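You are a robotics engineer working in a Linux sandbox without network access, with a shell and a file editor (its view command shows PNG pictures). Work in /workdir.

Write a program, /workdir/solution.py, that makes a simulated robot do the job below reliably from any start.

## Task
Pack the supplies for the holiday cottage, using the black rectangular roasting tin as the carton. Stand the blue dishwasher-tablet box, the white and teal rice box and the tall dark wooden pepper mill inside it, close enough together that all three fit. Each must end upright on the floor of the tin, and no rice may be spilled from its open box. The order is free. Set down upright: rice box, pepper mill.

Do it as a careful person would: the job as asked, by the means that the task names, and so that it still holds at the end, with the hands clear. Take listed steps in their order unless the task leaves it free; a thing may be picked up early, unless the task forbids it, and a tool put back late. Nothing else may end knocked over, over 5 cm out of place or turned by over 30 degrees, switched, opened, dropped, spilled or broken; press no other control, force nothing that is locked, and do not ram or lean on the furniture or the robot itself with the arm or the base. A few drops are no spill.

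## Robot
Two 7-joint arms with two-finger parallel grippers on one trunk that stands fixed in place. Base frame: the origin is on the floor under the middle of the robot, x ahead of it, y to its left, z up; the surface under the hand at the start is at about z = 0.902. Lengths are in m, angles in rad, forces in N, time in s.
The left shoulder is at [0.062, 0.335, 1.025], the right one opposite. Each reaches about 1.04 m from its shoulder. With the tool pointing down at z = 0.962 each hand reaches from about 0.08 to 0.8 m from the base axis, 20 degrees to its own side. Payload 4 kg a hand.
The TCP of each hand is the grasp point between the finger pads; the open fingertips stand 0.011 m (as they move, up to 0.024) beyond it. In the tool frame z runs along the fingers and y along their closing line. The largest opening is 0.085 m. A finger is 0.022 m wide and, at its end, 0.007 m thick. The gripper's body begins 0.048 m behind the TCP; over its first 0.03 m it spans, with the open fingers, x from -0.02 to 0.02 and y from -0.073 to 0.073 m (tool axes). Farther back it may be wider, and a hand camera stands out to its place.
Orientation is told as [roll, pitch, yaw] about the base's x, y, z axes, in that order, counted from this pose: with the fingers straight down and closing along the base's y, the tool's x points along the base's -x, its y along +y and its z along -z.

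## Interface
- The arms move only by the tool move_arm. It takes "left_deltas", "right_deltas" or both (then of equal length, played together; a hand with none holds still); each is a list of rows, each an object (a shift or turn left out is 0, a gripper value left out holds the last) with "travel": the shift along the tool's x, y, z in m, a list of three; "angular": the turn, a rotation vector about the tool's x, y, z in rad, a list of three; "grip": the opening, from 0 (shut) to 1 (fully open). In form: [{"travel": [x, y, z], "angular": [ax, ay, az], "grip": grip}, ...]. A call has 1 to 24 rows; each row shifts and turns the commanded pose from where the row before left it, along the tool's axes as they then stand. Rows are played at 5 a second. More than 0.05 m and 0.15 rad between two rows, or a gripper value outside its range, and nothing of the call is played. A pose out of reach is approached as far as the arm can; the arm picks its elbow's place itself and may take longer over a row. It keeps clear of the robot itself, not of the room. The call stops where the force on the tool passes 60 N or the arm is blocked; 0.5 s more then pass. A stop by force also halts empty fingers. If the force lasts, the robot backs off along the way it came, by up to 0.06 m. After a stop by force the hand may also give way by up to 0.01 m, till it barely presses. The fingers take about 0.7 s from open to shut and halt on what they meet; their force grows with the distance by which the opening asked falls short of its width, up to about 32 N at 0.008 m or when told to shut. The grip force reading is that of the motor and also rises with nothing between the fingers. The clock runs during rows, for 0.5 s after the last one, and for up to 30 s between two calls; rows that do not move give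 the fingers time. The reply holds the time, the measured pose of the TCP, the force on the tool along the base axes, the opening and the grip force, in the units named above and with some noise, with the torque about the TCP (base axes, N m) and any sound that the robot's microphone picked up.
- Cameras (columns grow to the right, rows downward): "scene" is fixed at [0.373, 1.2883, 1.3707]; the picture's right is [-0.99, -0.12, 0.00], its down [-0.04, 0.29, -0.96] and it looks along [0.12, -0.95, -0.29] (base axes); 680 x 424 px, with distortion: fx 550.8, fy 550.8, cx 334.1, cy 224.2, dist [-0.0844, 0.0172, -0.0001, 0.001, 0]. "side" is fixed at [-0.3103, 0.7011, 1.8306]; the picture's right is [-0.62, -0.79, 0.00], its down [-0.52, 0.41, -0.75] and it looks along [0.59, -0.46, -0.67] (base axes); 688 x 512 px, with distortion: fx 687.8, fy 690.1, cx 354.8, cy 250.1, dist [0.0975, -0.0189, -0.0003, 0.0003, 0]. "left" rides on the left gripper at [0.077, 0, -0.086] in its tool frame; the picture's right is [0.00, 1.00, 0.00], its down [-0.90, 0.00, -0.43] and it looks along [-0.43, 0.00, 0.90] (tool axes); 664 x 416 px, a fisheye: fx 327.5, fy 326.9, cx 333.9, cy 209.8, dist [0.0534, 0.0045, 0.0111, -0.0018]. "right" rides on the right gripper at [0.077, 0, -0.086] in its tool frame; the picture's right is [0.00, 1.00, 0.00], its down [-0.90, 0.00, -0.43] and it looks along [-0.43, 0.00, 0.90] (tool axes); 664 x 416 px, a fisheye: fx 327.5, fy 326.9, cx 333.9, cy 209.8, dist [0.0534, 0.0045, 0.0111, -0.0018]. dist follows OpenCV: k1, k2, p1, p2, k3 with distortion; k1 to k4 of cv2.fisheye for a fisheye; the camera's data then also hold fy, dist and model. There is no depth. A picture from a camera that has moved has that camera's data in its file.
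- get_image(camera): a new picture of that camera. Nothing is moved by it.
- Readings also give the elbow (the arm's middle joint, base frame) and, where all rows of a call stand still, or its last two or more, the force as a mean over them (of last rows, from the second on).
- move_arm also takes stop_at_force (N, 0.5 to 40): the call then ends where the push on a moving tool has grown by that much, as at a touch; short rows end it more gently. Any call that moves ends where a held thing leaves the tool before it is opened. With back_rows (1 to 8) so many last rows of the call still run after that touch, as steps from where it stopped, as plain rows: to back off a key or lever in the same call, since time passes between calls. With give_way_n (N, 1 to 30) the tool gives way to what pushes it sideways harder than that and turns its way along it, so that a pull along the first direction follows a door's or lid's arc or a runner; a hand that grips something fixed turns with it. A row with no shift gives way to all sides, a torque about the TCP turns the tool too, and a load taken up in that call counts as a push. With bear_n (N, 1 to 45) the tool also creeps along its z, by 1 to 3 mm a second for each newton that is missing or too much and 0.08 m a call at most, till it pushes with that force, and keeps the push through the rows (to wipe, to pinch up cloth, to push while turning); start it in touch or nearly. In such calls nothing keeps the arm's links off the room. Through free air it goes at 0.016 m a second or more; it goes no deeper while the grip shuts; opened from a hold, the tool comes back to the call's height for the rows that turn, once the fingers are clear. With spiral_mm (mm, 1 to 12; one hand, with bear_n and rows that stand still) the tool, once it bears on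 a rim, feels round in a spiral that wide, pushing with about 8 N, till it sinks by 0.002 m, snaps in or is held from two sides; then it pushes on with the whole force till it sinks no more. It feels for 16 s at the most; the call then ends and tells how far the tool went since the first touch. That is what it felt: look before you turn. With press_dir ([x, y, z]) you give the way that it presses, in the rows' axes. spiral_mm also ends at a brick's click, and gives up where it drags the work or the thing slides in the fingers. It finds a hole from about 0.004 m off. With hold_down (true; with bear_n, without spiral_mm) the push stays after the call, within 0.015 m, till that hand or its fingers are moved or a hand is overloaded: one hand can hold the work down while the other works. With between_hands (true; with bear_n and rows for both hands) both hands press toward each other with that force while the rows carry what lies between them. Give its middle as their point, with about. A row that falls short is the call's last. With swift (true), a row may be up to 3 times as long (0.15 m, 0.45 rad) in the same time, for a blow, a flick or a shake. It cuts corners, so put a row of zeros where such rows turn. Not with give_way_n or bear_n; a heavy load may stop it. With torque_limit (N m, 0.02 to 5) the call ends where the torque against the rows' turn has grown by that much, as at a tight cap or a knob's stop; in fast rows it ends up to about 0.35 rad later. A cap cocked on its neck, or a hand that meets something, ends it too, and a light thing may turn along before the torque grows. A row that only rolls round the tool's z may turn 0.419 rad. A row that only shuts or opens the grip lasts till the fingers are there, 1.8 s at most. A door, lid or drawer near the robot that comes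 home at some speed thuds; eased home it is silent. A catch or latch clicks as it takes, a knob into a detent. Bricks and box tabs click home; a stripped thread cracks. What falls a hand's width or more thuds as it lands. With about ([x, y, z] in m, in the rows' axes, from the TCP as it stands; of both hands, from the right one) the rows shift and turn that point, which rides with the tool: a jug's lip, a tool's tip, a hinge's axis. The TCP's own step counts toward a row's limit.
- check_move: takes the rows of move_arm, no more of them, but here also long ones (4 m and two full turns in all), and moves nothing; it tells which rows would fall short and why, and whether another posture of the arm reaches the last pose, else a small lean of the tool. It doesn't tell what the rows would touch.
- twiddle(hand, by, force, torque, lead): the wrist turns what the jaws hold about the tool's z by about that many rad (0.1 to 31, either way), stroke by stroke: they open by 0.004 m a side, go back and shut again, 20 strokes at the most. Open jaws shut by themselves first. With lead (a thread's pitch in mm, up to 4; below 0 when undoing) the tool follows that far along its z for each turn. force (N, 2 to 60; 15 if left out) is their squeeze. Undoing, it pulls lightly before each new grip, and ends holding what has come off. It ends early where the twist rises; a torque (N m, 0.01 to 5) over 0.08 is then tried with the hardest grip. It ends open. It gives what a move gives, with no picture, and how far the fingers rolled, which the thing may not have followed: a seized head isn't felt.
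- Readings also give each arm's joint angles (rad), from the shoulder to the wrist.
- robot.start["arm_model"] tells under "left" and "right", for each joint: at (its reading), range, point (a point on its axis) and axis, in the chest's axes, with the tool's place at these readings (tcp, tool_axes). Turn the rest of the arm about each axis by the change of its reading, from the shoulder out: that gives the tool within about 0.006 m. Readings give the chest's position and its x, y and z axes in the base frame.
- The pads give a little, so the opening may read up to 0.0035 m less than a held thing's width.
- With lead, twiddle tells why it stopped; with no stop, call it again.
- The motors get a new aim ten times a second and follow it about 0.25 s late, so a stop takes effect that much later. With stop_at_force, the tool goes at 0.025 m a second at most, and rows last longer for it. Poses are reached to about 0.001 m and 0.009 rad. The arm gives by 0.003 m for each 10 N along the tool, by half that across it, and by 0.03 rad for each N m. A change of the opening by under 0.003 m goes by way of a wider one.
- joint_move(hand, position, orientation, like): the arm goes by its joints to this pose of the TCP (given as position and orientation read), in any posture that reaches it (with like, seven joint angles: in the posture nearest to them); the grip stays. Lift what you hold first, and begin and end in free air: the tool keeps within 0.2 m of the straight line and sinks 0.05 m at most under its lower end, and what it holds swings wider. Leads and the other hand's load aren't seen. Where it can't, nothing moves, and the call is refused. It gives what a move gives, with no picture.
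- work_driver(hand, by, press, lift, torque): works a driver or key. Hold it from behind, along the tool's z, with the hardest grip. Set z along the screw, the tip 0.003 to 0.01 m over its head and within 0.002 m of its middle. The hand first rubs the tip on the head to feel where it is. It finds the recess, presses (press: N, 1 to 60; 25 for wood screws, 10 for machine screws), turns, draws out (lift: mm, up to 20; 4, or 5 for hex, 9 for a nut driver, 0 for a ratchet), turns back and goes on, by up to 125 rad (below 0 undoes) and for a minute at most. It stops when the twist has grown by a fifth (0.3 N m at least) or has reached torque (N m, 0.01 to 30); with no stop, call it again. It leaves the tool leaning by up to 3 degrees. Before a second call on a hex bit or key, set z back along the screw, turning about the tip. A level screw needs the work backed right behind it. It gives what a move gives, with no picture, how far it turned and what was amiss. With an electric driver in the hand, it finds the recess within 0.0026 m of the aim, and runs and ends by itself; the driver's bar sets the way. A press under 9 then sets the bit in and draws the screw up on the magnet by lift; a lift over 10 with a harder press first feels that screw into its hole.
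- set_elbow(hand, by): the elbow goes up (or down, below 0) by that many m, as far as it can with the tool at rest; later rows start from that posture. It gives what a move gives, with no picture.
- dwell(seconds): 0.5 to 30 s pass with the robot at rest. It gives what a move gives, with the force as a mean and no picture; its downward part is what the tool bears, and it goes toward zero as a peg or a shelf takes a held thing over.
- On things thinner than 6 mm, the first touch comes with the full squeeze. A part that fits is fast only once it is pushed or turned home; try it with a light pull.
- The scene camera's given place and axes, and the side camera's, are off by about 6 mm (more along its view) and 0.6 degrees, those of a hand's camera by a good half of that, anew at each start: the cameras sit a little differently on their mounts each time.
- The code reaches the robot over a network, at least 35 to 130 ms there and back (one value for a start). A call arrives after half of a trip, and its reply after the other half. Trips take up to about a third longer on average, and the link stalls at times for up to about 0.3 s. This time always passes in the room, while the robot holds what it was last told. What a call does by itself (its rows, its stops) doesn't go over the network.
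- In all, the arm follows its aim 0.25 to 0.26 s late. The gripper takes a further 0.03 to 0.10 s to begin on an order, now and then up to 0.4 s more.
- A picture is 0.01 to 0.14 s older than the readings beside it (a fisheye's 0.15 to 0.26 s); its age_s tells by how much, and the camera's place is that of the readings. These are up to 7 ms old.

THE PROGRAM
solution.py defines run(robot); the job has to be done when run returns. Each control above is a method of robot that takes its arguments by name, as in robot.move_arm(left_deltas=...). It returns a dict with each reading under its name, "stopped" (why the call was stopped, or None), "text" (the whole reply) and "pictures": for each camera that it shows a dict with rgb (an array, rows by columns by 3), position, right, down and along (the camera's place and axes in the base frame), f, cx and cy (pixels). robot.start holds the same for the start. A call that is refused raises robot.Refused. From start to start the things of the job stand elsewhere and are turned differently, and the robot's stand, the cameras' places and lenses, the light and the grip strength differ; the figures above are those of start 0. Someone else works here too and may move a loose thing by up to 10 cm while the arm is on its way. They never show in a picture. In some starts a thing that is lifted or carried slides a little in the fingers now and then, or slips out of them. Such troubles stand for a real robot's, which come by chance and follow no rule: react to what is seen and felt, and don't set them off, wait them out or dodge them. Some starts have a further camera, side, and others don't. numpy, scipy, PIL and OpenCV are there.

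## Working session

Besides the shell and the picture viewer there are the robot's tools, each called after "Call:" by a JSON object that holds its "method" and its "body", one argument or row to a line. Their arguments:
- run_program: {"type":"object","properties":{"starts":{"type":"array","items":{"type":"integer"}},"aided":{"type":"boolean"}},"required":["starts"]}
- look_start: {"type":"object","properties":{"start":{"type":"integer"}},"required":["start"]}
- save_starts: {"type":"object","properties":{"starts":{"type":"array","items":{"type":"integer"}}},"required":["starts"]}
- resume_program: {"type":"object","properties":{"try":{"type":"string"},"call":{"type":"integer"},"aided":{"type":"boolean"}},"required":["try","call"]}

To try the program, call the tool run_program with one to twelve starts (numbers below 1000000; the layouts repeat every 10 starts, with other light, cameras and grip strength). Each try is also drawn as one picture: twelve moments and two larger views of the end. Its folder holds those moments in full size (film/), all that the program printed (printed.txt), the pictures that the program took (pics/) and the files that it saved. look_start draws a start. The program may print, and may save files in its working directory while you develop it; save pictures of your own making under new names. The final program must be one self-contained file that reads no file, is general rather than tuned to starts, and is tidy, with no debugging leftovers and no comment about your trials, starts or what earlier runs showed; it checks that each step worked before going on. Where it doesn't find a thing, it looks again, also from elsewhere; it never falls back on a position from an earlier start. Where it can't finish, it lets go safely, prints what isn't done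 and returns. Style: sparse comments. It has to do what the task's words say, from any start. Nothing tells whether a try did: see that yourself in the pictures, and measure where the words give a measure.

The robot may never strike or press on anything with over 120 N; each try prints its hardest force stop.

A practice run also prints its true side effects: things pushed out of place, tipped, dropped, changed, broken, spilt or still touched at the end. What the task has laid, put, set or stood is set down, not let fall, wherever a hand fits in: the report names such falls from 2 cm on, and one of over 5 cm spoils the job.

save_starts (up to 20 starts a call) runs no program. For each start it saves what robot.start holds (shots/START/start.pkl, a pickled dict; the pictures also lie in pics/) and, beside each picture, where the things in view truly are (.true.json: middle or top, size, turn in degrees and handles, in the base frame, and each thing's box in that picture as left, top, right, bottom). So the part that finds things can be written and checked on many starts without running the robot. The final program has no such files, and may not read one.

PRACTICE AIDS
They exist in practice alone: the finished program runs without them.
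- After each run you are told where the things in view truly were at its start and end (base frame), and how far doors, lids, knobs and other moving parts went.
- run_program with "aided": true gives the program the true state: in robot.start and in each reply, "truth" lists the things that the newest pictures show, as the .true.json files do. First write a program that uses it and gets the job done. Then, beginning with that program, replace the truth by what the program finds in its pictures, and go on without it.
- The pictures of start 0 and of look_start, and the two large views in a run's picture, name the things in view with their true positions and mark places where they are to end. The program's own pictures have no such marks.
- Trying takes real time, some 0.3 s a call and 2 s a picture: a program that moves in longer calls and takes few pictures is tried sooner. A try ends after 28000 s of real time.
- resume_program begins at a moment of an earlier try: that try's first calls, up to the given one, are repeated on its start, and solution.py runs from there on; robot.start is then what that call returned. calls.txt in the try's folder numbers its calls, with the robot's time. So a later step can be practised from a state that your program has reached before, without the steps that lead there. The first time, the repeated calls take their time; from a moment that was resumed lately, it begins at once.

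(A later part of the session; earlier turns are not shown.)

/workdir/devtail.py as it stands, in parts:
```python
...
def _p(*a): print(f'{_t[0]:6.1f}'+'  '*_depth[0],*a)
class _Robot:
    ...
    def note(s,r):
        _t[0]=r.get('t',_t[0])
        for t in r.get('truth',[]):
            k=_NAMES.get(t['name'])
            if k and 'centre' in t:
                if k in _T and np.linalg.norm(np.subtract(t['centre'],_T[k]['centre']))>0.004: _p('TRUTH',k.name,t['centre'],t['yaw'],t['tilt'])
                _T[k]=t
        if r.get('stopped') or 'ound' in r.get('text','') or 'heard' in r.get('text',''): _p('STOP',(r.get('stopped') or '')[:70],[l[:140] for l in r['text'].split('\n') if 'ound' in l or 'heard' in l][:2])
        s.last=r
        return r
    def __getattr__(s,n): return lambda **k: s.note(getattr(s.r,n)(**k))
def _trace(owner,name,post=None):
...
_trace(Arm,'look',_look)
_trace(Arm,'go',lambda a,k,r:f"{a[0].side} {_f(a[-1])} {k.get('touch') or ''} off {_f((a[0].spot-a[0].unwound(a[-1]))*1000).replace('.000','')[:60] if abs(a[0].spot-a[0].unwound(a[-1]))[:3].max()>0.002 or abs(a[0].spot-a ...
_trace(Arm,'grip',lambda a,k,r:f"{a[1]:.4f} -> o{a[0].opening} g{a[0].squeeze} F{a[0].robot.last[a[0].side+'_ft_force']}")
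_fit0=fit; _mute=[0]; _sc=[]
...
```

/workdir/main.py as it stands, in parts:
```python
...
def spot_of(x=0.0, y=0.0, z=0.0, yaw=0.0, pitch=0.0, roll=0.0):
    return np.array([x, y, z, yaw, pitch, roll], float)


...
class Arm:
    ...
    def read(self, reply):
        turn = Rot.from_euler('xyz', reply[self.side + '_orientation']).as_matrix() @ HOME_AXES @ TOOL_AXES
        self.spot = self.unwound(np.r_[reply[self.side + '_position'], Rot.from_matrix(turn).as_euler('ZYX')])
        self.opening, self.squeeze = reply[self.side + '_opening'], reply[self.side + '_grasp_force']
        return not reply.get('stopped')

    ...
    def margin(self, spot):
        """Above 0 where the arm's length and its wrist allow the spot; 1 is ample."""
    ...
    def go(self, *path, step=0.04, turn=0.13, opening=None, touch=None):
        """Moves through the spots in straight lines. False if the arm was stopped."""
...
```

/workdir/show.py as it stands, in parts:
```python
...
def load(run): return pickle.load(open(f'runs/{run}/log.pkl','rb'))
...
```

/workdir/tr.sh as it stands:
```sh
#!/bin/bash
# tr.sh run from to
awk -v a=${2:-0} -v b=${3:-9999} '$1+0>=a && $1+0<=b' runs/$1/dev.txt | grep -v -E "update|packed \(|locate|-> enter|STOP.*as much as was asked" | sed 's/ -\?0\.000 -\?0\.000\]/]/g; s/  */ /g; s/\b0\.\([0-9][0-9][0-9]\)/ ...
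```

Call:
{"method": "run_program", "body": {
  "starts": [3,7,21,32,44,56],
  "aided": true
}}

```text
start 3: the program ran to its end; ended at 598 s after 281 calls; force stops 0; side effects: none; picture: runs/009_start3/film.png
truly, at the start (base frame, m): dishwasher tablet box middle [0.601, -0.28, 0.992], turned -112.0 degrees; roasting tin top [0.48, 0.39, 0.908], turned 0.0 degrees; fragrant rice box middle [0.49, -0.327, 0.99], turned -90.0 degrees; pepper mill middle [0.822, 0.431, 0.981], turned -90.0 degrees; dishwasher tablet middle [0.619, -0.236, 0.928], turned -112.0 degrees; dishwasher tablet middle [0.607, -0.266, 0.928], turned -112.0 degrees; dishwasher tablet middle [0.595, -0.296, 0.928], turned -112.0 degrees; roasting tin middle [0.48, 0.39, 0.936], turned 0.0 degrees; sink plug middle [0.525, -0.08, 0.751], turned -90.0 degrees; tap spout middle [0.764, -0.159, 1.16], turned to -0.0 degrees (shut 0.0, open 40.0); tap lever middle [0.781, -0.141, 1.01], turned to 0.0 degrees (shut 0.0, open 30.0); tap heat collar middle [0.781, -0.172, 0.975], turned to 0.0 degrees (shut 0.0, open 70.0)
truly, at the end (base frame, m): dishwasher tablet box middle [0.509, 0.356, 0.995], turned -3.0 degrees; roasting tin top [0.48, 0.39, 0.908], turned 0.0 degrees; fragrant rice box middle [0.389, 0.393, 0.993], turned -90.0 degrees; pepper mill middle [0.543, 0.425, 0.985], turned 139.0 degrees; pepper mill head middle [0.543, 0.425, 1.091], turned to 0.5 degrees (shut 0.0, open 360.0); dishwasher tablet middle [0.461, 0.359, 0.932], turned -3.0 degrees; dishwasher tablet middle [0.493, 0.357, 0.932], turned -3.0 degrees; dishwasher tablet middle [0.525, 0.355, 0.932], turned -3.0 degrees; roasting tin middle [0.48, 0.39, 0.936], turned 0.0 degrees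; dishwasher tablet middle [0.556, 0.352, 0.932], turned -3.0 degrees; washing-up liquid cap middle [0.735, 0.515, 1.12], turned -55.0 degrees; small whisk middle [0.751, 0.332, 1.004], turned -69.0 degrees; tap spout middle [0.764, -0.159, 1.16], turned to -0.0 degrees (shut 0.0, open 40.0); soap dispenser pump middle [0.64, 0.58, 1.062], slid to -0.0 (shut 0.0, open 0.013); table spoon middle [0.751, 0.343, 0.99], turned 129.0 degrees; cup shelf middle [0.679, -0.468, 0.965], turned to -0.0 degrees (shut 85.0, open 0.0)
truly, parts that move: tap spout turns from 0 (shut) to 40 (open) degrees: -0 at the start, -0 to -0 on the way, -0 at the end; tap lever turns from 0 (shut) to 30 (open) degrees: 0 at the start, 0 to 0 on the way, 0 at the end; tap heat collar turns from 0 (shut) to 70 (open) degrees: 0 at the start, 0 to 0 on the way, 0 at the end; soap dispenser pump slides from 0 (shut) to 13 (open) mm: -0 at the start, -0 to -0 on the way, -0 at the end; cup shelf turns from 85 (shut) to 0 (open) degrees: -0 at the start, -0 to -0 on the way, -0 at the end; dish rack wing turns from 72 (shut) to 0 (open) degrees: -0 at the start, -0 to -0 on the way, -0 at the end; spray bottle trigger turns from 0 (shut) to 20 (open) degrees: -0 at the start, -0 to -0 on the way, -0 at the end; pepper mill head turns from 0 (shut) to 360 (open) degrees: -0 at the start, -0 to 0.5 on the way, 0.5 at the end
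All three stand in the tin. looks 96 t 598.0 picks 13

start 7: the program ran to its end; ended at 461 s after 237 calls; force stops 0; side effects: none; picture: runs/009_start7/film.png
truly, at the start (base frame, m): dishwasher tablet box middle [0.647, -0.3, 0.992], turned 0.0 degrees; roasting tin top [0.444, 0.413, 0.908], turned 9.0 degrees; fragrant rice box middle [0.49, -0.277, 0.99], turned -90.0 degrees; pepper mill middle [0.822, 0.481, 0.981], turned -90.0 degrees; roasting tin middle [0.444, 0.413, 0.936], turned 9.0 degrees; teaspoon middle [0.5, 0.585, 0.911], turned 5.0 degrees; table spoon middle [0.751, 0.393, 0.99], turned 129.0 degrees; mug middle [0.47, 0.67, 0.951], turned 110.0 degrees; soap dispenser pump middle [0.64, 0.63, 1.062], slid to -0.0 (shut 0.0, open 0.013); small whisk middle [0.751, 0.382, 1.004], turned -69.0 degrees; washing-up liquid cap middle [0.735, 0.565, 1.12], turned -55.0 degrees; sink plug middle [0.525, -0.03, 0.751], turned -90.0 degrees; tap spout middle [0.764, -0.11, 1.16], turned to -0.0 degrees (shut 0.0, open 40.0); soap dispenser middle [0.64, 0.62, 0.972], turned -90.0 degrees; bowl scraper middle [0.776, 0.368, 0.997], turned -64.0 degrees; fork middle [0.766, 0.418, 0.984], turned -38.0 degrees
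truly, at the end (base frame, m): dishwasher tablet box middle [0.478, 0.387, 0.995], turned -171.0 degrees; roasting tin top [0.444, 0.413, 0.908], turned 9.0 degrees; fragrant rice box middle [0.356, 0.4, 0.993], turned -81.0 degrees; pepper mill middle [0.565, 0.449, 1.046], turned -139.0 degrees; pepper mill head middle [0.543, 0.445, 1.149], turned to 0.2 degrees (shut 0.0, open 360.0); dishwasher tablet middle [0.43, 0.381, 0.932], turned -171.0 degrees; dishwasher tablet middle [0.462, 0.385, 0.932], turned -171.0 degrees; dishwasher tablet middle [0.494, 0.39, 0.932], turned -171.0 degrees; dishwasher tablet middle [0.526, 0.394, 0.932], turned -171.0 degrees; roasting tin middle [0.444, 0.413, 0.936], turned 9.0 degrees; dishwasher tablet middle [0.43, 0.38, 0.918], turned -171.0 degrees; dishwasher tablet middle [0.462, 0.385, 0.918], turned -171.0 degrees; small whisk middle [0.751, 0.382, 1.004], turned -69.0 degrees; table spoon middle [0.751, 0.393, 0.99], turned 129.0 degrees; cup shelf middle [0.666, -0.428, 0.965], turned to 0.2 degrees (shut 85.0, open 0.0); dish rack wing middle [0.669, -0.561, 1.04], turned to -0.0 degrees (shut 72.0, open 0.0)
truly, parts that move: soap dispenser pump slides from 0 (shut) to 13 (open) mm: -0 at the start, -0 to -0 on the way, -0 at the end; tap spout turns from 0 (shut) to 40 (open) degrees: -0 at the start, -0 to -0 on the way, -0 at the end; tap lever turns from 0 (shut) to 30 (open) degrees: 0 at the start, 0 to 0 on the way, 0 at the end; pepper mill head turns from 0 (shut) to 360 (open) degrees: -0 at the start, -0 to 0.2 on the way, 0.2 at the end; dish rack wing turns from 72 (shut) to 0 (open) degrees: -0 at the start, -0 to -0 on the way, -0 at the end; cup shelf turns from 85 (shut) to 0 (open) degrees: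 -0 at the start, -0 to 0.2 on the way, 0.2 at the end; spray bottle trigger turns from 0 (shut) to 20 (open) degrees: -0 at the start, -0 to -0 on the way, -0 at the end; tap heat collar turns from 0 (shut) to 70 (open) degrees: 0 at the start, 0 to 0 on the way, 0 at the end
Stopped: lost sight of the pepper mill. Not packed: pepper mill. looks 77 t 460.8 picks 8

start 21: the program ran to its end; ended at 428 s after 202 calls; force stops 0; side effects: none; picture: runs/009_start21/film.png
truly, at the start (base frame, m): dishwasher tablet box middle [0.69, -0.259, 0.992], turned -90.0 degrees; roasting tin top [0.53, 0.44, 0.908], turned 0.0 degrees; fragrant rice box middle [0.58, -0.302, 0.99], turned 168.0 degrees; pepper mill middle [0.872, 0.481, 0.981], turned -90.0 degrees; roasting tin middle [0.53, 0.44, 0.936], turned 0.0 degrees; dishwasher tablet middle [0.69, -0.212, 0.928], turned -90.0 degrees; dishwasher tablet middle [0.69, -0.244, 0.928], turned -90.0 degrees; sink plug middle [0.575, -0.03, 0.751], turned -90.0 degrees; dishwasher tablet middle [0.69, -0.244, 0.914], turned -90.0 degrees; dishwasher tablet middle [0.69, -0.276, 0.929], turned -90.0 degrees; tap spout middle [0.814, -0.11, 1.16], turned to -0.0 degrees (shut 0.0, open 40.0)
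truly, at the end (base frame, m): dishwasher tablet box middle [0.558, 0.41, 0.995], turned 0.0 degrees; roasting tin top [0.53, 0.44, 0.908], turned 0.0 degrees; fragrant rice box middle [0.441, 0.444, 0.993], turned 90.0 degrees; pepper mill middle [0.591, 0.48, 0.985], turned -173.0 degrees; pepper mill head middle [0.591, 0.48, 1.091], turned to -0.0 degrees (shut 0.0, open 360.0); dishwasher tablet middle [0.511, 0.41, 0.932], turned -1.0 degrees; dishwasher tablet middle [0.542, 0.41, 0.932], turned -1.0 degrees; dishwasher tablet middle [0.574, 0.41, 0.932], turned -1.0 degrees; roasting tin middle [0.53, 0.44, 0.936], turned 0.0 degrees; dishwasher tablet middle [0.542, 0.41, 0.918], turned 0.0 degrees; dishwasher tablet middle [0.606, 0.409, 0.932], turned -1.0 degrees; small whisk middle [0.801, 0.382, 1.004], turned -69.0 degrees; table spoon middle [0.801, 0.393, 0.99], turned 129.0 degrees; dish rack wing middle [0.726, -0.551, 1.04], turned to -0.0 degrees (shut 72.0, open 0.0); cup shelf middle [0.729, -0.418, 0.965], turned to -0.0 degrees (shut 85.0, open 0.0); dish rack middle [0.721, -0.569, 1.049], turned -90.0 degrees
truly, parts that move: tap spout turns from 0 (shut) to 40 (open) degrees: -0 at the start, -0 to -0 on the way, -0 at the end; soap dispenser pump slides from 0 (shut) to 13 (open) mm: -0 at the start, -0 to -0 on the way, -0 at the end; dish rack wing turns from 72 (shut) to 0 (open) degrees: -0 at the start, -0 to -0 on the way, -0 at the end; cup shelf turns from 85 (shut) to 0 (open) degrees: -0 at the start, -0 to -0 on the way, -0 at the end; pepper mill head turns from 0 (shut) to 360 (open) degrees: -0 at the start, -0 to -0 on the way, -0 at the end; tap lever turns from 0 (shut) to 30 (open) degrees: 0 at the start, 0 to 0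 on the way, 0 at the end; tap heat collar turns from 0 (shut) to 70 (open) degrees: 0 at the start, 0 to 0 on the way, 0 at the end; spray bottle trigger turns from 0 (shut) to 20 (open) degrees: -0 at the start, -0 to -0 on the way, -0 at the end
All three stand in the tin. looks 68 t 428.0 picks 6

start 32: the program ran to its end; ended at 392 s after 185 calls; force stops 0; side effects: pepper mill tipped; small whisk was pushed out of place; wooden spatula was pushed out of place; picture: runs/009_start32/film.png
truly, at the start (base frame, m): dishwasher tablet box middle [0.642, -0.328, 0.992], turned -142.0 degrees; roasting tin top [0.48, 0.39, 0.908], turned 0.0 degrees; fragrant rice box middle [0.501, -0.344, 0.99], turned -81.0 degrees; pepper mill middle [0.822, 0.431, 0.981], turned -90.0 degrees; roasting tin middle [0.48, 0.39, 0.936], turned 0.0 degrees; table spoon middle [0.751, 0.343, 0.99], turned 129.0 degrees; small whisk middle [0.751, 0.332, 1.004], turned -69.0 degrees; tap spout middle [0.764, -0.159, 1.16], turned to -0.0 degrees (shut 0.0, open 40.0); teaspoon middle [0.5, 0.535, 0.911], turned 5.0 degrees; soap dispenser pump middle [0.64, 0.58, 1.062], slid to -0.0 (shut 0.0, open 0.013); mug middle [0.47, 0.62, 0.951], turned 110.0 degrees; bowl scraper middle [0.776, 0.318, 0.997], turned -64.0 degrees; washing-up liquid cap middle [0.735, 0.515, 1.12], turned -55.0 degrees
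truly, at the end (base frame, m): dishwasher tablet box middle [0.508, 0.359, 0.995], turned 0.0 degrees; roasting tin top [0.479, 0.39, 0.908], turned 0.0 degrees; fragrant rice box middle [0.391, 0.39, 0.993], turned -90.0 degrees; pepper mill middle [0.732, 0.419, 0.93], turned 118.0 degrees; dishwasher tablet middle [0.46, 0.359, 0.932], turned 0.0 degrees; dishwasher tablet middle [0.492, 0.359, 0.932], turned 0.0 degrees; dishwasher tablet middle [0.524, 0.359, 0.932], turned 0.0 degrees; roasting tin middle [0.479, 0.39, 0.936], turned 0.0 degrees; dishwasher tablet middle [0.46, 0.359, 0.918], turned 0.0 degrees; dishwasher tablet middle [0.492, 0.359, 0.918], turned 0.0 degrees; dishwasher tablet middle [0.556, 0.358, 0.932], turned 0.0 degrees; washing-up liquid cap middle [0.733, 0.519, 1.12], turned -56.0 degrees; tap spout middle [0.764, -0.159, 1.16], turned to -0.0 degrees (shut 0.0, open 40.0); soap dispenser pump middle [0.64, 0.58, 1.062], slid to -0.0 (shut 0.0, open 0.013); table spoon middle [0.754, 0.339, 0.989], turned 132.0 degrees; small whisk middle [0.761, 0.327, 0.992], turned -78.0 degrees
truly, parts that move: tap spout turns from 0 (shut) to 40 (open) degrees: -0 at the start, -0 to -0 on the way, -0 at the end; soap dispenser pump slides from 0 (shut) to 13 (open) mm: -0 at the start, -0 to -0 on the way, -0 at the end; pepper mill head turns from 0 (shut) to 360 (open) degrees: -0 at the start, -0 to -0 on the way, -0 at the end; cup shelf turns from 85 (shut) to 0 (open) degrees: -0 at the start, -0 to -0 on the way, -0 at the end; spray bottle trigger turns from 0 (shut) to 20 (open) degrees: -0 at the start, -0 to -0 on the way, -0 at the end; dish rack wing turns from 72 (shut) to 0 (open) degrees: -0 at the start, -0 to -0 on the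 way, -0 at the end; tap lever turns from 0 (shut) to 30 (open) degrees: 0 at the start, 0 to 0 on the way, 0 at the end; tap heat collar turns from 0 (shut) to 70 (open) degrees: 0 at the start, 0 to 0 on the way, 0 at the end
Stopped: lost sight of the pepper mill. Not packed: pepper mill. looks 64 t 391.9 picks 5

start 44: the program ran to its end; ended at 356 s after 161 calls; force stops 0; side effects: none; picture: runs/009_start44/film.png
truly, at the start (base frame, m): dishwasher tablet box middle [0.559, -0.276, 0.992], turned 76.0 degrees; roasting tin top [0.43, 0.44, 0.908], turned 0.0 degrees; fragrant rice box middle [0.44, -0.277, 0.99], turned -90.0 degrees; pepper mill middle [0.772, 0.481, 0.981], turned -90.0 degrees; roasting tin middle [0.43, 0.44, 0.936], turned 0.0 degrees; table spoon middle [0.701, 0.393, 0.99], turned 129.0 degrees; small whisk middle [0.701, 0.382, 1.004], turned -69.0 degrees; bowl scraper middle [0.726, 0.368, 0.997], turned -64.0 degrees; teaspoon middle [0.45, 0.585, 0.911], turned 5.0 degrees; soap dispenser pump middle [0.59, 0.63, 1.062], slid to -0.0 (shut 0.0, open 0.013); fork middle [0.716, 0.418, 0.984], turned -38.0 degrees; washing-up liquid cap middle [0.685, 0.565, 1.12], turned -55.0 degrees; tap spout middle [0.714, -0.11, 1.16], turned to -0.0 degrees (shut 0.0, open 40.0); slim spoon middle [0.747, 0.354, 1.004], turned 104.0 degrees; coffee spoon middle [0.732, 0.402, 0.961], turned 115.0 degrees; fork middle [0.74, 0.365, 0.98], turned 139.0 degrees
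truly, at the end (base frame, m): dishwasher tablet box middle [0.461, 0.409, 0.995], turned 180.0 degrees; roasting tin top [0.43, 0.44, 0.908], turned 0.0 degrees; fragrant rice box middle [0.341, 0.443, 0.993], turned -90.0 degrees; pepper mill middle [0.49, 0.479, 0.985], turned -173.0 degrees; pepper mill head middle [0.49, 0.479, 1.091], turned to -0.0 degrees (shut 0.0, open 360.0); small whisk middle [0.701, 0.382, 1.004], turned -69.0 degrees; table spoon middle [0.701, 0.393, 0.99], turned 129.0 degrees; dishwasher tablet middle [0.445, 0.409, 0.932], turned 180.0 degrees; dishwasher tablet middle [0.477, 0.409, 0.932], turned 180.0 degrees; dishwasher tablet middle [0.413, 0.409, 0.932], turned -180.0 degrees; dishwasher tablet middle [0.509, 0.408, 0.932], turned 180.0 degrees; roasting tin middle [0.43, 0.44, 0.936], turned 0.0 degrees; dishwasher tablet middle [0.477, 0.408, 0.918], turned 180.0 degrees; washing-up liquid cap middle [0.685, 0.565, 1.12], turned -55.0 degrees; tap spout middle [0.714, -0.11, 1.16], turned to -0.0 degrees (shut 0.0, open 40.0); dish rack wing middle [0.626, -0.551, 1.04], turned to -0.0 degrees (shut 72.0, open 0.0)
truly, parts that move: soap dispenser pump slides from 0 (shut) to 13 (open) mm: -0 at the start, -0 to -0 on the way, -0 at the end; tap spout turns from 0 (shut) to 40 (open) degrees: -0 at the start, -0 to -0 on the way, -0 at the end; dish rack wing turns from 72 (shut) to 0 (open) degrees: -0 at the start, -0 to -0 on the way, -0 at the end; cup shelf turns from 85 (shut) to 0 (open) degrees: -0 at the start, -0 to -0 on the way, -0 at the end; pepper mill head turns from 0 (shut) to 360 (open) degrees: -0 at the start, -0 to -0 on the way, -0 at the end; spray bottle trigger turns from 0 (shut) to 20 (open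) degrees: -0 at the start, -0 to -0 on the way, -0 at the end; tap lever turns from 0 (shut) to 30 (open) degrees: 0 at the start, 0 to 0 on the way, 0 at the end; tap heat collar turns from 0 (shut) to 70 (open) degrees: 0 at the start, 0 to 0 on the way, 0 at the end
All three stand in the tin. looks 54 t 356.1 picks 5

start 56: the program ran to its end; ended at 354 s after 163 calls; force stops 0; side effects: none; picture: runs/009_start56/film.png
truly, at the start (base frame, m): dishwasher tablet box middle [0.529, -0.242, 0.992], turned -98.0 degrees; roasting tin top [0.43, 0.44, 0.908], turned 0.0 degrees; fragrant rice box middle [0.44, -0.277, 0.99], turned -90.0 degrees; pepper mill middle [0.772, 0.481, 0.981], turned -90.0 degrees; tap spout middle [0.714, -0.11, 1.16], turned to -0.0 degrees (shut 0.0, open 40.0); dishwasher tablet middle [0.535, -0.196, 0.928], turned -98.0 degrees; roasting tin middle [0.43, 0.44, 0.936], turned 0.0 degrees; dishwasher tablet middle [0.531, -0.227, 0.928], turned -98.0 degrees; tap lever middle [0.731, -0.091, 1.01], turned to 0.0 degrees (shut 0.0, open 30.0); dishwasher tablet middle [0.527, -0.259, 0.928], turned -98.0 degrees; tap heat collar middle [0.731, -0.122, 0.975], turned to 0.0 degrees (shut 0.0, open 70.0); table spoon middle [0.701, 0.393, 0.99], turned 129.0 degrees; small whisk middle [0.701, 0.382, 1.004], turned -69.0 degrees; teaspoon middle [0.45, 0.585, 0.911], turned 5.0 degrees; bowl scraper middle [0.726, 0.368, 0.997], turned -64.0 degrees; sink plug middle [0.475, -0.03, 0.751], turned -90.0 degrees
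truly, at the end (base frame, m): dishwasher tablet box middle [0.458, 0.411, 0.995], turned 0.0 degrees; roasting tin top [0.43, 0.44, 0.908], turned 0.0 degrees; fragrant rice box middle [0.342, 0.442, 0.993], turned -90.0 degrees; pepper mill middle [0.491, 0.475, 0.985], turned -173.0 degrees; pepper mill head middle [0.491, 0.475, 1.091], turned to 0.0 degrees (shut 0.0, open 360.0); small whisk middle [0.701, 0.382, 1.004], turned -69.0 degrees; table spoon middle [0.701, 0.393, 0.99], turned 129.0 degrees; dishwasher tablet middle [0.442, 0.411, 0.932], turned 0.0 degrees; dishwasher tablet middle [0.474, 0.411, 0.932], turned 0.0 degrees; dishwasher tablet middle [0.41, 0.411, 0.932], turned -1.0 degrees; dishwasher tablet middle [0.506, 0.41, 0.932], turned -1.0 degrees; tap spout middle [0.714, -0.11, 1.16], turned to -0.0 degrees (shut 0.0, open 40.0); roasting tin middle [0.43, 0.44, 0.936], turned 0.0 degrees; washing-up liquid cap middle [0.685, 0.565, 1.12], turned -55.0 degrees; dish rack wing middle [0.626, -0.551, 1.04], turned to -0.0 degrees (shut 72.0, open 0.0); cup shelf middle [0.629, -0.418, 0.965], turned to -0.0 degrees (shut 85.0, open 0.0)
truly, parts that move: tap spout turns from 0 (shut) to 40 (open) degrees: -0 at the start, -0 to -0 on the way, -0 at the end; tap lever turns from 0 (shut) to 30 (open) degrees: 0 at the start, 0 to 0 on the way, 0 at the end; tap heat collar turns from 0 (shut) to 70 (open) degrees: 0 at the start, 0 to 0 on the way, 0 at the end; dish rack wing turns from 72 (shut) to 0 (open) degrees: -0 at the start, -0 to -0 on the way, -0 at the end; cup shelf turns from 85 (shut) to 0 (open) degrees: -0 at the start, -0 to -0 on the way, -0 at the end; soap dispenser pump slides from 0 (shut) to 13 (open) mm: -0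 at the start, -0 to -0 on the way, -0 at the end; pepper mill head turns from 0 (shut) to 360 (open) degrees: -0 at the start, -0 to -0 on the way, 0 at the end; spray bottle trigger turns from 0 (shut) to 20 (open) degrees: -0 at the start, -0 to -0 on the way, -0 at the end
All three stand in the tin. looks 55 t 354.1 picks 5
```

```bash
cd /workdir; f(){ t=$(./tr.sh $1 | grep -m1 "pick (pepper" | cut -d' ' -f2); ./tr.sh $1 | awk '/pick \(pepper/{p=1} p' | grep -v -E "has_moved \(|-> pick True|release|to_tin|to_ledge|fit (rice|tablet|roast).* (1.00|0.9)" | head -$2 | sed 's/ off m/ m/; s/ERR//' ; }; f 009_start7 62; echo; f 009_start32 24
```

```text
 390.7 pick (pepper mill, [.821 .481 1.122 .000], [.000 .000 -.045 .000 -.750 .000], .062) 
 391.6 go left [.791 .481 1.270 .000 -.750 .000] off [-40.332 -15.013 -.400 188.593 85 -5] m0.9 F[0.1, -0.4, -0.1] o0.0852 g0.1
 398.5 go left [.791 .481 1.157 .000 -.750 .000] 5 m4.3 F[0.0, -0.9, 0.2] o0.0622 g0.1
 398.5 look #63
 398.5 fit pepper mill 1.00 [.821 .481 1.122 -.000]  u-0.8 v-0.1 z-0.2 a0.0 tilt0
 405.0 go left [.821 .481 1.077 -.000 -.750 -.000] 3 m5.1 F[0.2, -0.3, 0.1] o0.0622 g0.0
 406.6 grip .0350 -> o0.0448 g19.0 F[0.7, 0.1, -0.3]
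 406.6 look #64
 406.6 fit pepper mill 0.97 [.821 .481 1.122 -.002 -.017 -.001]  u-1.0 v0.0 z-0.8 a0.0 tilt0
 408.4 TRUTH pepper mill [.822, .481, 1.002] -90.0 0
 408.4 go left [.822 .481 1.096 -.000 -.747 .000] m4.6 F[0.0, -0.4, -2.2] o0.0448 g19.6
 408.4 look #65
 408.4 fit pepper mill 0.97 [.821 .482 1.142 -.002 -.016 -.001]  u-0.9 v0.5 z-0.6 a0.0 tilt0 [0.97, 0.97, 0.97, 0.97]
 408.4 carry slide [.158 .000 .073 .000]
 408.4 enter (pepper mill, [.821 .481 1.122 -.000], [.498 .464 1.126 -1.290]) 
 410.5 TRUTH pepper mill [.822, 0.48, 1.085] -90.0 0
 410.5 go left [.822 .481 1.226 -.000 -.747 .000] off [.442 -.213 -46.473 -1.593 -3 0] m1.1 F[0.5, 0.0, -2.6] o0.0448 g18.4
 410.5 look #66
 410.5 fit pepper mill 0.97 [.822 .480 1.226 -.002 -.019 .000]  u-0.2 v0.4 z-0.4 a0.0 tilt0 [0.97, 0.97, 0.97, 0.97]
 410.5 carry slide [-.344 .000 .206 .000]
 414.0 TRUTH pepper mill [.647, .484, 1.111] -115.0 1
 414.0 go left [.569 .495 1.168 -1.290 -.747 .000] off [78.906 -11.778 37.705 853.071 0 5] m0.8 F[-0.6, 0.5, -2.0] o0.0448 g18.6
 414.0 look #67
 414.0 fit pepper mill 0.95 [.648 .483 1.251 -.433 -.020 .004]  u1.1 v-1.4 z-1.2 a0.0 tilt1 [0.81, 0.86, 0.91, 0.95]
 414.0 carry slide [-1.155 .000 1.188 .000]
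 414.0 fit tablet box -1.00 [.479 .390 1.083 .162]  u1.1 v-1.1 z-1.3 a0.3 tilt0
 414.0 -> has_moved False
 415.1 go left [.498 .464 1.169 -1.290 -.747 .000] off [147.576 17.360 36.523 831.071 0 7] m1.7 F[1.0, -0.4, -1.9] o0.0448 g18.9
 415.1 look #68
 415.1 fit pepper mill 0.98 [.646 .481 1.250 -.454 -.021 .005]  u0.9 v-1.0 z-1.6 a0.0 tilt1 [0.85, 0.88, 0.94, 0.98]
 415.1 carry slide [-1.287 .000 1.361 .000]
 415.1 fit tablet box -1.00 [.479 .390 1.083 .162]  u1.1 v-1.1 z-1.3 a0.3 tilt0
 415.1 -> has_moved False
 415.1 lower ([.498 .464 1.126 -1.290]) 
 419.3 TRUTH pepper mill [.607, .454, 1.077] -130.0 2
 419.3 go left [.498 .464 1.100 -1.290 -.747 .000] 3 off [109.813 -13.166 72.750 567.071 7 21] m3.4 F[0.0, 0.2, -2.1] o0.0448 g18.1
 422.9 TRUTH pepper mill [.587, 0.45, 1.057] -135.0 2
 424.9 TRUTH pepper mill [0.58, .448, 1.048] -138.0 3
 424.9 STOP stopped in row 8 (left hand): the force on the tool changed by as much []
 424.9 go left [.498 .464 1.057 -1.290 -.747 .000] 3 off [81.313 -20.466 85.650 417.071 16 42] m4.4 F[0.2, 1.6, 0.1] o0.0448 g18.6
 424.9 -> lower .061
 425.7 go left [.498 .464 1.170 -1.290 -.747 .000] off [81.413 -20.566 -27.350 417.071 16 42] m1.7 F[0.6, 0.6, -0.7] o0.0448 g19.2
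 425.7 look #69
 425.7 fit pepper mill 0.98 [.579 .442 1.187 -.844 -.004 .031]  u-1.3 v-6.3 z-2.3 a0.0 tilt3 [0.84, 0.88, 0.93, 0.98]
 425.7 carry slide [-1.079 .000 1.362 .000]
 428.4 TRUTH pepper mill [.588, .437, 1.05] -139.0 12
 428.4 go left [.821 .481 1.228 -.000 -.747 .000] off [-224.321 -58.413 -84.462 -882.593 16 44] m1.1 F[-0.2, 0.6, 0.1] o0.0448 g18.8
 428.4 look #70
 428.4 fit pepper mill 0.20 [.593 .421 1.207 -.853 .002 .033]  u4.7 v-16.4 z15.9 a0.0 tilt12 [0.19, 0.2, 0.1, 0.12]
 428.4 carry slide [-1.079 .000 1.362 .000]
 428.4 let_go () 
 428.4 lower ([.596 .421 1.130 -.853]) 
 429.8 STOP stopped in row 2 (left hand): the force on the tool changed by as much []
 429.8 go left [.596 .421 1.103 -.853 -.747 -.000] 3 off [.137 .964 39.742 -29.894 16 44] m7.4 F[-0.5, -0.4, -1.1] o0.0448 g18.2
 429.8 -> lower .058
 431.1 TRUTH pepper mill [.584, .444, 1.049] -140.0 5
 431.1 grip .0550 -> o0.0555 g0.1 F[-0.3, 0.6, 0.3]
 433.1 TRUTH pepper mill [.565, .449, 1.046] -139.0 12
 433.1 go left [.597 .422 1.218 -.882 -.731 .044] off [.600 .200 -16.600 -0 3 2] m5.3 F[-0.3, 0.3, -0.2] o0.0555 g0.1
 433.8 go left [.597 .422 1.270 -.882 -.728 .046] off [-.700 -2.100 -61.100 11 0 -1] m3.5 F[1.2, 0.5, -1.1] o0.0555 g0.0
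 437.0 go left [.558 .414 1.270 .171 -.445 .000] m4.6 F[-1.0, -0.5, -0.4] o0.0854 g0.1
 437.0 look #71

 311.7 pick (pepper mill, [.822 .431 1.121 .000], [.000 .000 -.045 .000 -.750 .000], .062) 
 313.8 go left [.792 .431 1.270 .000 -.750 .000] m1.2 F[0.7, 0.1, 0.9] o0.0853 g0.1
 320.5 go left [.792 .431 1.156 .000 -.750 .000] 5 m4.7 F[0.6, -0.8, -0.3] o0.0625 g0.2
 320.5 look #50
 320.5 fit pepper mill 1.00 [.822 .431 1.121 .000]  u-0.4 v0.3 z-0.8 a0.0 tilt0
 327.0 go left [.822 .431 1.076 .000 -.750 .000] 3 m5.5 F[0.6, 0.0, 0.5] o0.0625 g0.0
 328.6 grip .0350 -> o0.0445 g42.9 F[-0.7, -0.3, 2.4]
 328.6 look #51
 328.6 fit pepper mill 0.87 [.822 .432 1.122 .002 -.014 -.004]  u-0.4 v0.2 z-1.3 a0.0 tilt0
 330.7 TRUTH pepper mill [.822, .432, 1.0] -90.0 0
 330.7 go left [.822 .431 1.097 .000 -.749 .000] m4.9 F[0.5, 0.5, -1.2] o0.0445 g42.4
 330.7 look #52
 330.7 fit pepper mill 0.97 [.821 .432 1.139 .001 -.024 .003]  u-0.8 v-0.2 z-1.5 a0.0 tilt0 [0.92, 0.95, 0.97, 0.96]
 330.7 carry slide [-.519 .000 .750 .000]
 330.7 enter (pepper mill, [.822 .431 1.121 .000], [.540 .429 1.125 -1.451]) 
 334.1 TRUTH pepper mill [.823, .431, 1.133] -90.0 0
 334.1 go left [.821 .431 1.228 .000 -.749 .000] m1.4 F[0.4, -0.2, -1.2] o0.0445 g41.6
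 334.1 look #53
 334.1 fit pepper mill 0.97 [.822 .431 1.273 .001 -.019 .003]  u-1.1 v-0.1 z-1.2 a0.0 tilt0 [0.97, 0.97, 0.97, 0.97]
 334.1 carry slide [-.062 .000 -.131 .000]
 338.5 TRUTH pepper mill [.658, .439, 1.107] -127.0 1
 339.6 go left [.615 .449 1.169 -1.451 -.744 .060] off [42.196 -11.054 34.271 801.094 -.889 -35.800] m0.6 F[0.6, 0.5, -1.9] o0.0445 g42.1
 339.6 look #54
 339.6 fit pepper mill 1.00 [.656 .437 1.247 -.633 -.016 .018]  u-1.9 v-1.7 z-0.7 a0.0 tilt1 [0.97, 1.0, 1.0, 1.0]
```

```bash
cd /workdir; for s in 3 7 21; do echo == $s; ./tr.sh 009_start$s | grep -E "pick|GONE|STOP|moved True|packed False|carry +slide \[(-?[3-9]|-?[0-9][0-9]|[^ ]+ [^ ]+ -?([3-9]|[0-9][0-9]))" | grep -v -E "pick True|as much|as mu|packed" | cut -c1-115; done
```

```text
== 3
 78.3 pick (rice box, [.492 -.325 1.075 1.571], [.000 .000 -.012 .000 -.200 .000], .062) 
 129.9 pick (rice box, [.397 -.023 1.084 4.718], [.000 .000 -.032 .000 -.200 .000], .062) 
 186.2 pick (tablet box, [.601 -.281 1.078 1.192], [.000 .000 -.032 .000 -.200 .000], .085) 
 238.7 pick (tablet box, [.396 -.021 1.090 4.714], [.000 .000 -.032 .000 -.200 .000], .085) 
 307.6 pick (pepper mill, [.822 .432 1.124 .000], [.000 .000 -.045 .000 -.750 .000], .062) 
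 371.8 pick (pepper mill, [.629 .391 1.189 .000], [.000 .000 -.045 .000 -.600 .000], .062) 
 427.8 pick (pepper mill, [.558 .413 1.143 -1.449], [.000 .000 -.045 .000 -1.150 .000], .062) 
 438.8 -> pick False
 448.3 pick (pepper mill, [.558 .413 1.142 -1.450], [.000 .000 -.045 .000 -1.150 .000], .062) 
 459.4 -> pick False
 468.8 pick (pepper mill, [.559 .414 1.141 -1.449], [.000 .000 -.045 .000 -1.150 .000], .062) 
 479.9 -> pick False
 489.3 pick (pepper mill, [.559 .414 1.139 -1.449], [.000 .000 -.045 .000 -1.150 .000], .062) 
 500.6 -> pick False
 510.2 pick (pepper mill, [.559 .415 1.138 -1.450], [.000 .000 -.045 .000 -1.150 .000], .062) 
 521.8 -> pick False
 531.6 pick (pepper mill, [.560 .415 1.137 -1.450], [.000 .000 -.045 .000 -1.150 .000], .062) 
 543.2 -> pick False
 553.0 pick (pepper mill, [.560 .415 1.136 -1.449], [.000 .000 -.045 .000 -1.150 .000], .062) 
== 7
 75.7 pick (rice box, [.490 -.274 1.073 1.569], [.000 .000 -.032 .000 -.200 .000], .062) 
 126.0 pick (rice box, [.396 -.022 1.083 4.713], [.000 .000 -.032 .000 -.200 .000], .062) 
 155.2 carry slide [.126 .000 3.227 .000]
 158.9 carry slide [-.049 .000 3.101 .000]
 180.6 pick (tablet box, [.649 -.299 1.079 .006], [.000 .000 -.032 .000 -.200 .000], .085) 
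 201.6 carry slide [.615 .000 27.279 .000]
 212.8 pick (tablet box, [.647 -.300 1.079 -.001], [.000 .000 -.032 .000 -.200 .000], .085) 
 235.1 carry slide [-2.142 .000 27.168 .000]
 246.1 pick (tablet box, [.649 -.300 1.079 -.002], [.000 .000 -.032 .000 -.200 .000], .085) 
 268.1 carry slide [-.669 .000 26.071 .000]
 279.2 pick (tablet box, [.648 -.297 1.079 .002], [.000 .000 -.032 .000 -.200 .000], .085) 
 330.5 pick (tablet box, [.394 -.017 1.089 4.718], [.000 .000 -.032 .000 -.200 .000], .085) 
 354.4 carry slide [-.062 .000 5.002 .000]
 356.8 carry slide [-.483 .000 5.798 .000]
 361.6 carry slide [.103 .000 6.147 .000]
 364.8 carry slide [.097 .000 5.534 .000]
 390.7 pick (pepper mill, [.821 .481 1.122 .000], [.000 .000 -.045 .000 -.750 .000], .062) 
== 21
 77.9 pick (rice box, [.581 -.300 1.073 -.202], [.000 .000 -.032 .000 -.200 .000], .062) 
 132.4 pick (rice box, [.447 -.021 1.082 -1.579], [.000 .000 -.032 .000 -.200 .000], .062) 
 164.0 -> has_moved True
 190.9 pick (rice box, [.449 .151 1.084 -1.571], [.000 .000 -.032 .000 -.200 .000], .062) 
 247.6 pick (tablet box, [.690 -.259 1.078 1.573], [.000 .000 -.032 .000 -.200 .000], .085) 
 301.2 pick (tablet box, [.448 -.021 1.089 4.707], [.000 .000 -.032 .000 -.200 .000], .085) 
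 367.3 pick (pepper mill, [.873 .482 1.123 .000], [.000 .000 -.045 .000 -.900 .000], .062) 
```

```bash
cd /workdir; ls runs/009_start7; tail -n +195 runs/009_start7/calls.txt | cut -c1-200 | head -30; for r in 009_start3 009_start7 009_start32 009_start21 009_start44 009_start56; do echo $r; grep -E " go .* off \[" runs/$r/dev.txt | python3 -c "
import sys,re
for l in sys.stdin:
    o=[float(x) for x in re.search(r'off \[([^\]]*)',l).group(1).split()]
    if (max(map(abs,o[:3]))>6 and '] 3 off' not in l) or max(map(abs,o[3:]))>30: print(re.sub(' +',' ',l)[:120].rstrip())
" | head -8; done
```

```text
calls.txt
dev.txt
film
film.png
log.pkl
pics
printed.txt
solution.py
195 390.7 s get_image
196 391.6 s move_arm
197 397.0 s move_arm
198 398.5 s move_arm
199 398.6 s get_image
200 404.1 s move_arm
201 405.0 s move_arm
202 406.6 s move_arm
203 406.6 s get_image
204 408.4 s move_arm
205 408.5 s get_image
206 410.5 s move_arm
207 410.6 s get_image
208 414.0 s move_arm
209 414.0 s get_image
210 415.1 s move_arm
211 415.1 s get_image
212 416.4 s move_arm
213 419.3 s move_arm
214 422.9 s move_arm
215 424.9 s move_arm
216 425.7 s move_arm
217 425.7 s get_image
218 426.8 s move_arm
219 428.4 s move_arm
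220 428.4 s get_image
221 429.8 s move_arm
222 431.1 s move_arm
223 433.1 s move_arm
224 433.8 s move_arm
009_start3
 335.4 go left [0.615 0.452 1.168 -1.449 -0.744 0.060] off [41.235 -13.602 34.553 787.218 2.132 -26.712] m0.5 F[0.0, -0.
 336.8 go left [0.540 0.431 1.169 -1.449 -0.750 0.000] off [115.372 6.805 33.560 778.218 8 33] m1.0 F[-0.5, 0.8, -1.7] o
 340.5 go left [0.540 0.431 1.098 -1.449 -0.750 0.000] 3 off [93.762 -8.211 80.712 625.218 12 35] m2.6 F[-0.4, -0.4, -2.
 346.6 go left [0.540 0.431 1.055 -1.449 -0.750 0.000] 3 off [63.962 -15.211 87.112 443.218 12 66] m3.6 F[-0.5, 0.3, -1.
 347.4 go left [0.540 0.431 1.168 -1.449 -0.750 0.000] off [61.862 -16.511 -25.088 435.218 12 66] m1.0 F[0.2, -0.4, -1.6
 351.1 go left [0.822 0.432 1.226 0.000 -0.750 0.000] off [-185.582 -71.366 -82.411 -1020.593 17 70] m1.6 F[0.0, 0.4, 2.
 352.8 go left [0.635 0.359 1.101 -0.973 -0.750 0.000] 3 off [2.102 1.485 42.527 -48.700 17 68] m7.5 F[-0.3, 0.0, 0.1] o
 358.1 go left [0.639 0.360 1.270 -1.016 -0.738 0.059] off [-0.200 -0.500 -39.100 -0 2 4] m2.5 F[-0.8, 0.1, 0.2] o0.0552
009_start7
 391.6 go left [0.791 0.481 1.270 0.000 -0.750 0.000] off [-40.332 -15.013 -0.400 188.593 85 -5] m0.9 F[0.1, -0.4, -0.1]
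 410.5 go left [0.822 0.481 1.226 -0.000 -0.747 0.000] off [0.442 -0.213 -46.473 -1.593 -3 0] m1.1 F[0.5, 0.0, -2.6] o0.
 414.0 go left [0.569 0.495 1.168 -1.290 -0.747 0.000] off [78.906 -11.778 37.705 853.071 0 5] m0.8 F[-0.6, 0.5, -2.0] o
 415.1 go left [0.498 0.464 1.169 -1.290 -0.747 0.000] off [147.576 17.360 36.523 831.071 0 7] m1.7 F[1.0, -0.4, -1.9] o
 419.3 go left [0.498 0.464 1.100 -1.290 -0.747 0.000] 3 off [109.813 -13.166 72.750 567.071 7 21] m3.4 F[0.0, 0.2, -2.1
 424.9 go left [0.498 0.464 1.057 -1.290 -0.747 0.000] 3 off [81.313 -20.466 85.650 417.071 16 42] m4.4 F[0.2, 1.6, 0.1]
 425.7 go left [0.498 0.464 1.170 -1.290 -0.747 0.000] off [81.413 -20.566 -27.350 417.071 16 42] m1.7 F[0.6, 0.6, -0.7]
 428.4 go left [0.821 0.481 1.228 -0.000 -0.747 0.000] off [-224.321 -58.413 -84.462 -882.593 16 44] m1.1 F[-0.2, 0.6, 0
009_start32
 339.6 go left [0.615 0.449 1.169 -1.451 -0.744 0.060] off [42.196 -11.054 34.271 801.094 -0.889 -35.800] m0.6 F[0.6, 0.
 341.0 go left [0.540 0.429 1.169 -1.451 -0.749 -0.000] off [116.520 7.913 33.984 793.094 4 24] m1.1 F[-0.6, -0.4, -2.8]
 344.7 go left [0.540 0.429 1.099 -1.451 -0.749 -0.000] 3 off [94.044 -6.789 80.459 632.094 11 35] m2.7 F[-0.8, 0.2, -2.
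 350.9 go left [0.540 0.429 1.056 -1.451 -0.749 -0.000] 3 off [64.944 -16.989 86.559 451.094 11 61] m3.7 F[-0.1, 0.4, -0
 351.8 go left [0.540 0.429 1.169 -1.451 -0.749 -0.000] off [62.444 -17.289 -26.741 435.094 11 59] m1.1 F[0.5, 0.4, -2.0
 355.2 go left [0.822 0.431 1.227 0.000 -0.749 0.000] off [-185.295 -73.207 -84.007 -1017.593 12 61] m1.4 F[0.3, 0.5, -0
 356.9 go left [0.636 0.357 1.103 -0.976 -0.749 -0.000] 3 off [1.041 1.681 40.438 -41.524 11 61] m7.5 F[0.5, 0.5, 0.2] o
 362.2 go left [0.638 0.358 1.270 -1.023 -0.740 0.063] off [-0.900 -1.800 -31.400 0 4 3] m2.5 F[-0.9, 0.0, 0.3] o0.0552
009_start21
009_start44
009_start56
```

```bash
cd /workdir; grep -n -E " 33[0-9]\.[0-9] s" runs/009_start32/calls.txt; head -3 runs/009_start32/calls.txt; cat main.py > solution.py; cat >> solution.py <<'E'


def run(robot):
    print(sorted(robot.start.keys()))
    arm = Arm.__new__(Arm); arm.robot, arm.side, arm.sign = robot, 'left', 1
    arm.shoulder = np.array([0.062, 0.335, 1.025])
    mv = robot.move_arm
    def play(rows, **k):
        r = mv(left_deltas=rows, **k); arm.read(r)
        print(arm.spot.round(3), round(arm.margin(arm.spot), 1), r['left_joint angles'], r['left_elbow'], r['stopped'], [l for l in r['text'].split('\n') if not l.startswith(('left_', 'right_', 'chest', 't:'))])
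    arm.play = play
    r = robot.dwell(seconds=0.5); arm.read(r); print(r['left_joint angles'], r['left_elbow'])
    arm.go(spot_of(0.692, 0.431, 1.228, 0, -0.75), step=0.02)
    a, b = arm.spot.copy(), spot_of(0.615, 0.449, 1.169, -1.451, -0.744, 0.06)
    for t in (0.2, 0.4, 0.6, 0.8, 1):
        arm.go(a + (b - a) * t, step=0.02, turn=0.11)
E
```

```text
151:151 330.7 s move_arm
152:152 330.8 s get_image
153:153 334.1 s move_arm
154:154 334.2 s get_image
155:155 338.5 s move_arm
156:156 339.6 s move_arm
157:157 339.7 s get_image
1 1.6 s move_arm
2 10.8 s joint_move
3 12.4 s move_arm
```

Call:
{"method": "resume_program", "body": {
  "try": "009_start32",
  "call": 154
}}

```text
start 32: the program ran to its end; ended at 344 s after 7 calls; force stops 0; side effects: pepper mill is still touched; pepper mill head is still touched; picture: runs/010_start32/film.png
truly, at the start (base frame, m): dishwasher tablet box middle [0.642, -0.328, 0.992], turned -142.0 degrees; roasting tin top [0.48, 0.39, 0.908], turned 0.0 degrees; fragrant rice box middle [0.501, -0.344, 0.99], turned -81.0 degrees; pepper mill middle [0.822, 0.431, 0.981], turned -90.0 degrees; roasting tin middle [0.48, 0.39, 0.936], turned 0.0 degrees; table spoon middle [0.751, 0.343, 0.99], turned 129.0 degrees; small whisk middle [0.751, 0.332, 1.004], turned -69.0 degrees; tap spout middle [0.764, -0.159, 1.16], turned to -0.0 degrees (shut 0.0, open 40.0); teaspoon middle [0.5, 0.535, 0.911], turned 5.0 degrees; soap dispenser pump middle [0.64, 0.58, 1.062], slid to -0.0 (shut 0.0, open 0.013); mug middle [0.47, 0.62, 0.951], turned 110.0 degrees; bowl scraper middle [0.776, 0.318, 0.997], turned -64.0 degrees; washing-up liquid cap middle [0.735, 0.515, 1.12], turned -55.0 degrees
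truly, at the end (base frame, m): dishwasher tablet box middle [0.512, 0.36, 0.995], turned 0.0 degrees; roasting tin top [0.48, 0.39, 0.908], turned 0.0 degrees; fragrant rice box middle [0.391, 0.391, 0.993], turned -89.0 degrees; pepper mill middle [0.656, 0.438, 1.106], turned -128.0 degrees; pepper mill head middle [0.656, 0.437, 1.211], turned to -0.2 degrees (shut 0.0, open 360.0); washing-up liquid cap middle [0.735, 0.515, 1.12], turned -55.0 degrees; soap dispenser pump middle [0.64, 0.58, 1.062], slid to -0.0 (shut 0.0, open 0.013); small whisk middle [0.751, 0.332, 1.004], turned -69.0 degrees; table spoon middle [0.751, 0.343, 0.99], turned 129.0 degrees; washing-up liquid middle [0.735, 0.515, 1.015], turned -55.0 degrees; fork middle [0.766, 0.369, 0.984], turned -38.0 degrees; bowl scraper middle [0.776, 0.318, 0.997], turned -64.0 degrees; slim spoon middle [0.797, 0.304, 1.004], turned 104.0 degrees; chopping board middle [0.878, 0.46, 1.053], turned -90.0 degrees; coffee spoon middle [0.782, 0.352, 0.961], turned 115.0 degrees; wooden spatula middle [0.825, 0.303, 1.036], turned -62.0 degrees
truly, parts that move: tap spout turns from 0 (shut) to 40 (open) degrees: -0 at the start, -0 to -0 on the way, -0 at the end; soap dispenser pump slides from 0 (shut) to 13 (open) mm: -0 at the start, -0 to -0 on the way, -0 at the end; pepper mill head turns from 0 (shut) to 360 (open) degrees: -0 at the start, -0.2 to -0 on the way, -0.2 at the end; cup shelf turns from 85 (shut) to 0 (open) degrees: -0 at the start, -0 to -0 on the way, -0 at the end; spray bottle trigger turns from 0 (shut) to 20 (open) degrees: -0 at the start, -0 to -0 on the way, -0 at the end; dish rack wing turns from 72 (shut) to 0 (open) degrees: -0 at the start, -0 to -0 on the way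, -0 at the end; tap lever turns from 0 (shut) to 30 (open) degrees: 0 at the start, 0 to 0 on the way, 0 at the end; tap heat collar turns from 0 (shut) to 70 (open) degrees: 0 at the start, 0 to 0 on the way, 0 at the end
['arm_model', 'chest axes', 'chest position', 'left_elbow', 'left_ft_force', 'left_grasp_force', 'left_joint angles', 'left_opening', 'left_orientation', 'left_position', 'left_wrist_torque', 'pictures', 'right_elbow', 'right_ft_force', 'right_grasp_force', 'right_joint angles', 'right_opening', 'right_orientation', 'right_position', 'right_wrist_torque', 'stopped', 't', 'taken', 'text']
[-3.061, -0.86, -1.66, 0.532, -1.459, 1.464, 0.471] [0.3834, 0.2934, 1.294]
[ 0.692  0.43   1.227 -0.    -0.749 -0.002] 6.3 [-2.677, -0.681, -1.485, 1.176, -1.307, 1.436, 0.846] [0.2969, 0.1983, 1.3469] None ["left joints allow a turn about the tool's z of: [2.269, -3.84]"]
[ 0.677  0.434  1.216 -0.285 -0.749  0.01 ] 6.3 [-2.838, -0.632, -1.639, 1.175, -1.36, 1.559, 1.155] [0.3002, 0.2406, 1.3599] None ["left joints allow a turn about the tool's z of: [1.92, -4.189]"]
[ 0.661  0.437  1.205 -0.58  -0.752  0.019] 5.6 [-3.04, -0.642, -1.794, 1.105, -1.412, 1.744, 1.419] [0.3135, 0.2909, 1.3588] None ["left joints allow a turn about the tool's z of: [1.571, -4.363]"]
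[ 0.657  0.439  1.201 -0.658 -0.744  0.026] 5.3 [-3.061, -0.787, -1.525, 1.066, -1.674, 1.974, 1.47] [0.3609, 0.295, 1.3177] None ['left hand out of reach, approached as far as the arm can: row 2 (row 2: joint 1 at its end (1 is at the shoulder); short by 0.005 m and 0.07 rad)', "left joints allow a turn about the tool's z of: [1.571, -4.538]"]
[ 0.657  0.438  1.202 -0.667 -0.743  0.028] 5.2 [-3.063, -0.771, -1.562, 1.063, -1.642, 1.957, 1.477] [0.3564, 0.2957, 1.3203] None ['left hand out of reach, approached as far as the arm can: row 1 (row 1: joint 1 at its end (1 is at the shoulder); short by 0.004 m and 0.035 rad)', "left joints allow a turn about the tool's z of: [1.571, -4.538]"]
[ 0.656  0.437  1.201 -0.667 -0.743  0.028] 5.3 [-3.061, -0.771, -1.56, 1.066, -1.642, 1.957, 1.478] [0.355, 0.2973, 1.3232] None ['left hand out of reach, approached as far as the arm can: row 1 (row 1: joint 1 at its end (1 is at the shoulder); short by 0.003 m and 0.035 rad)', "left joints allow a turn about the tool's z of: [1.571, -4.538]"]
```

```bash
cd /workdir; python - <<'E'
d=open('devtail.py').read()
d=d.replace(""" o{a[0].opening} g{a[0].squeeze}")
_trace(Arm,'grip'""",""" o{a[0].opening} g{a[0].squeeze} J{' '.join(f'{q:.1f}' for q in a[0].robot.last[a[0].side+'_joint angles'])}")
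_trace(Arm,'grip'""")
d=d.replace("        s.last=r\n","        if 'out of reach' in r.get('text',''): _p('SHORT',[l[55:200] for l in r['text'].split('\\n') if 'out of reach' in l])\n        s.last=r\n")
open('devtail.py','w').write(d)
E
cat main.py devtail.py > solution.py; python - <<'E'
import pickle,numpy as np
s=pickle.load(open('/workdir/shots/0/start.pkl','rb'))
print(s['arm_model']['left'])
E
```

```text
{'at': [0.43354, 0.29374, 0.94667, 1.41511, -0.23702, 1.55073, -2.64505], 'range': [[-3.05433, 3.05433], [-2.19911, 2.19911], [-3.05433, 3.05433], [0.03491, 2.53073], [-3.05433, 3.05433], [-2.04204, 2.04204], [-3.05433, 3.05433]], 'point': [[0.06, 0.33, -0.1284], [0.0623, 0.3349, 0.0], [0.1202, 0.3151, 0.2014], [0.1784, 0.284, 0.4012], [0.3645, 0.3779, 0.3959], [0.4577, 0.4282, 0.3939], [0.458, 0.4282, 0.2264]], 'axis': [[0.0, 0.0, -1.0], [0.42, 0.9075, 0.0], [0.2627, -0.1216, 0.9572], [-0.4594, 0.8566, 0.2349], [0.879, 0.4765, -0.0187], [-0.4766, 0.8791, 0.0001], [0.0011, 0.0008, -1.0]], 'slides': [False, False, False, False, False, False, False], 'tcp': [0.4582, 0.4283, 0.0844], 'tool_axes': [[-1.0, -0.0002, -0.0011], [-0.0002, 1.0, 0.0008], [0.0011, 0.0008, -1.0]]}
```

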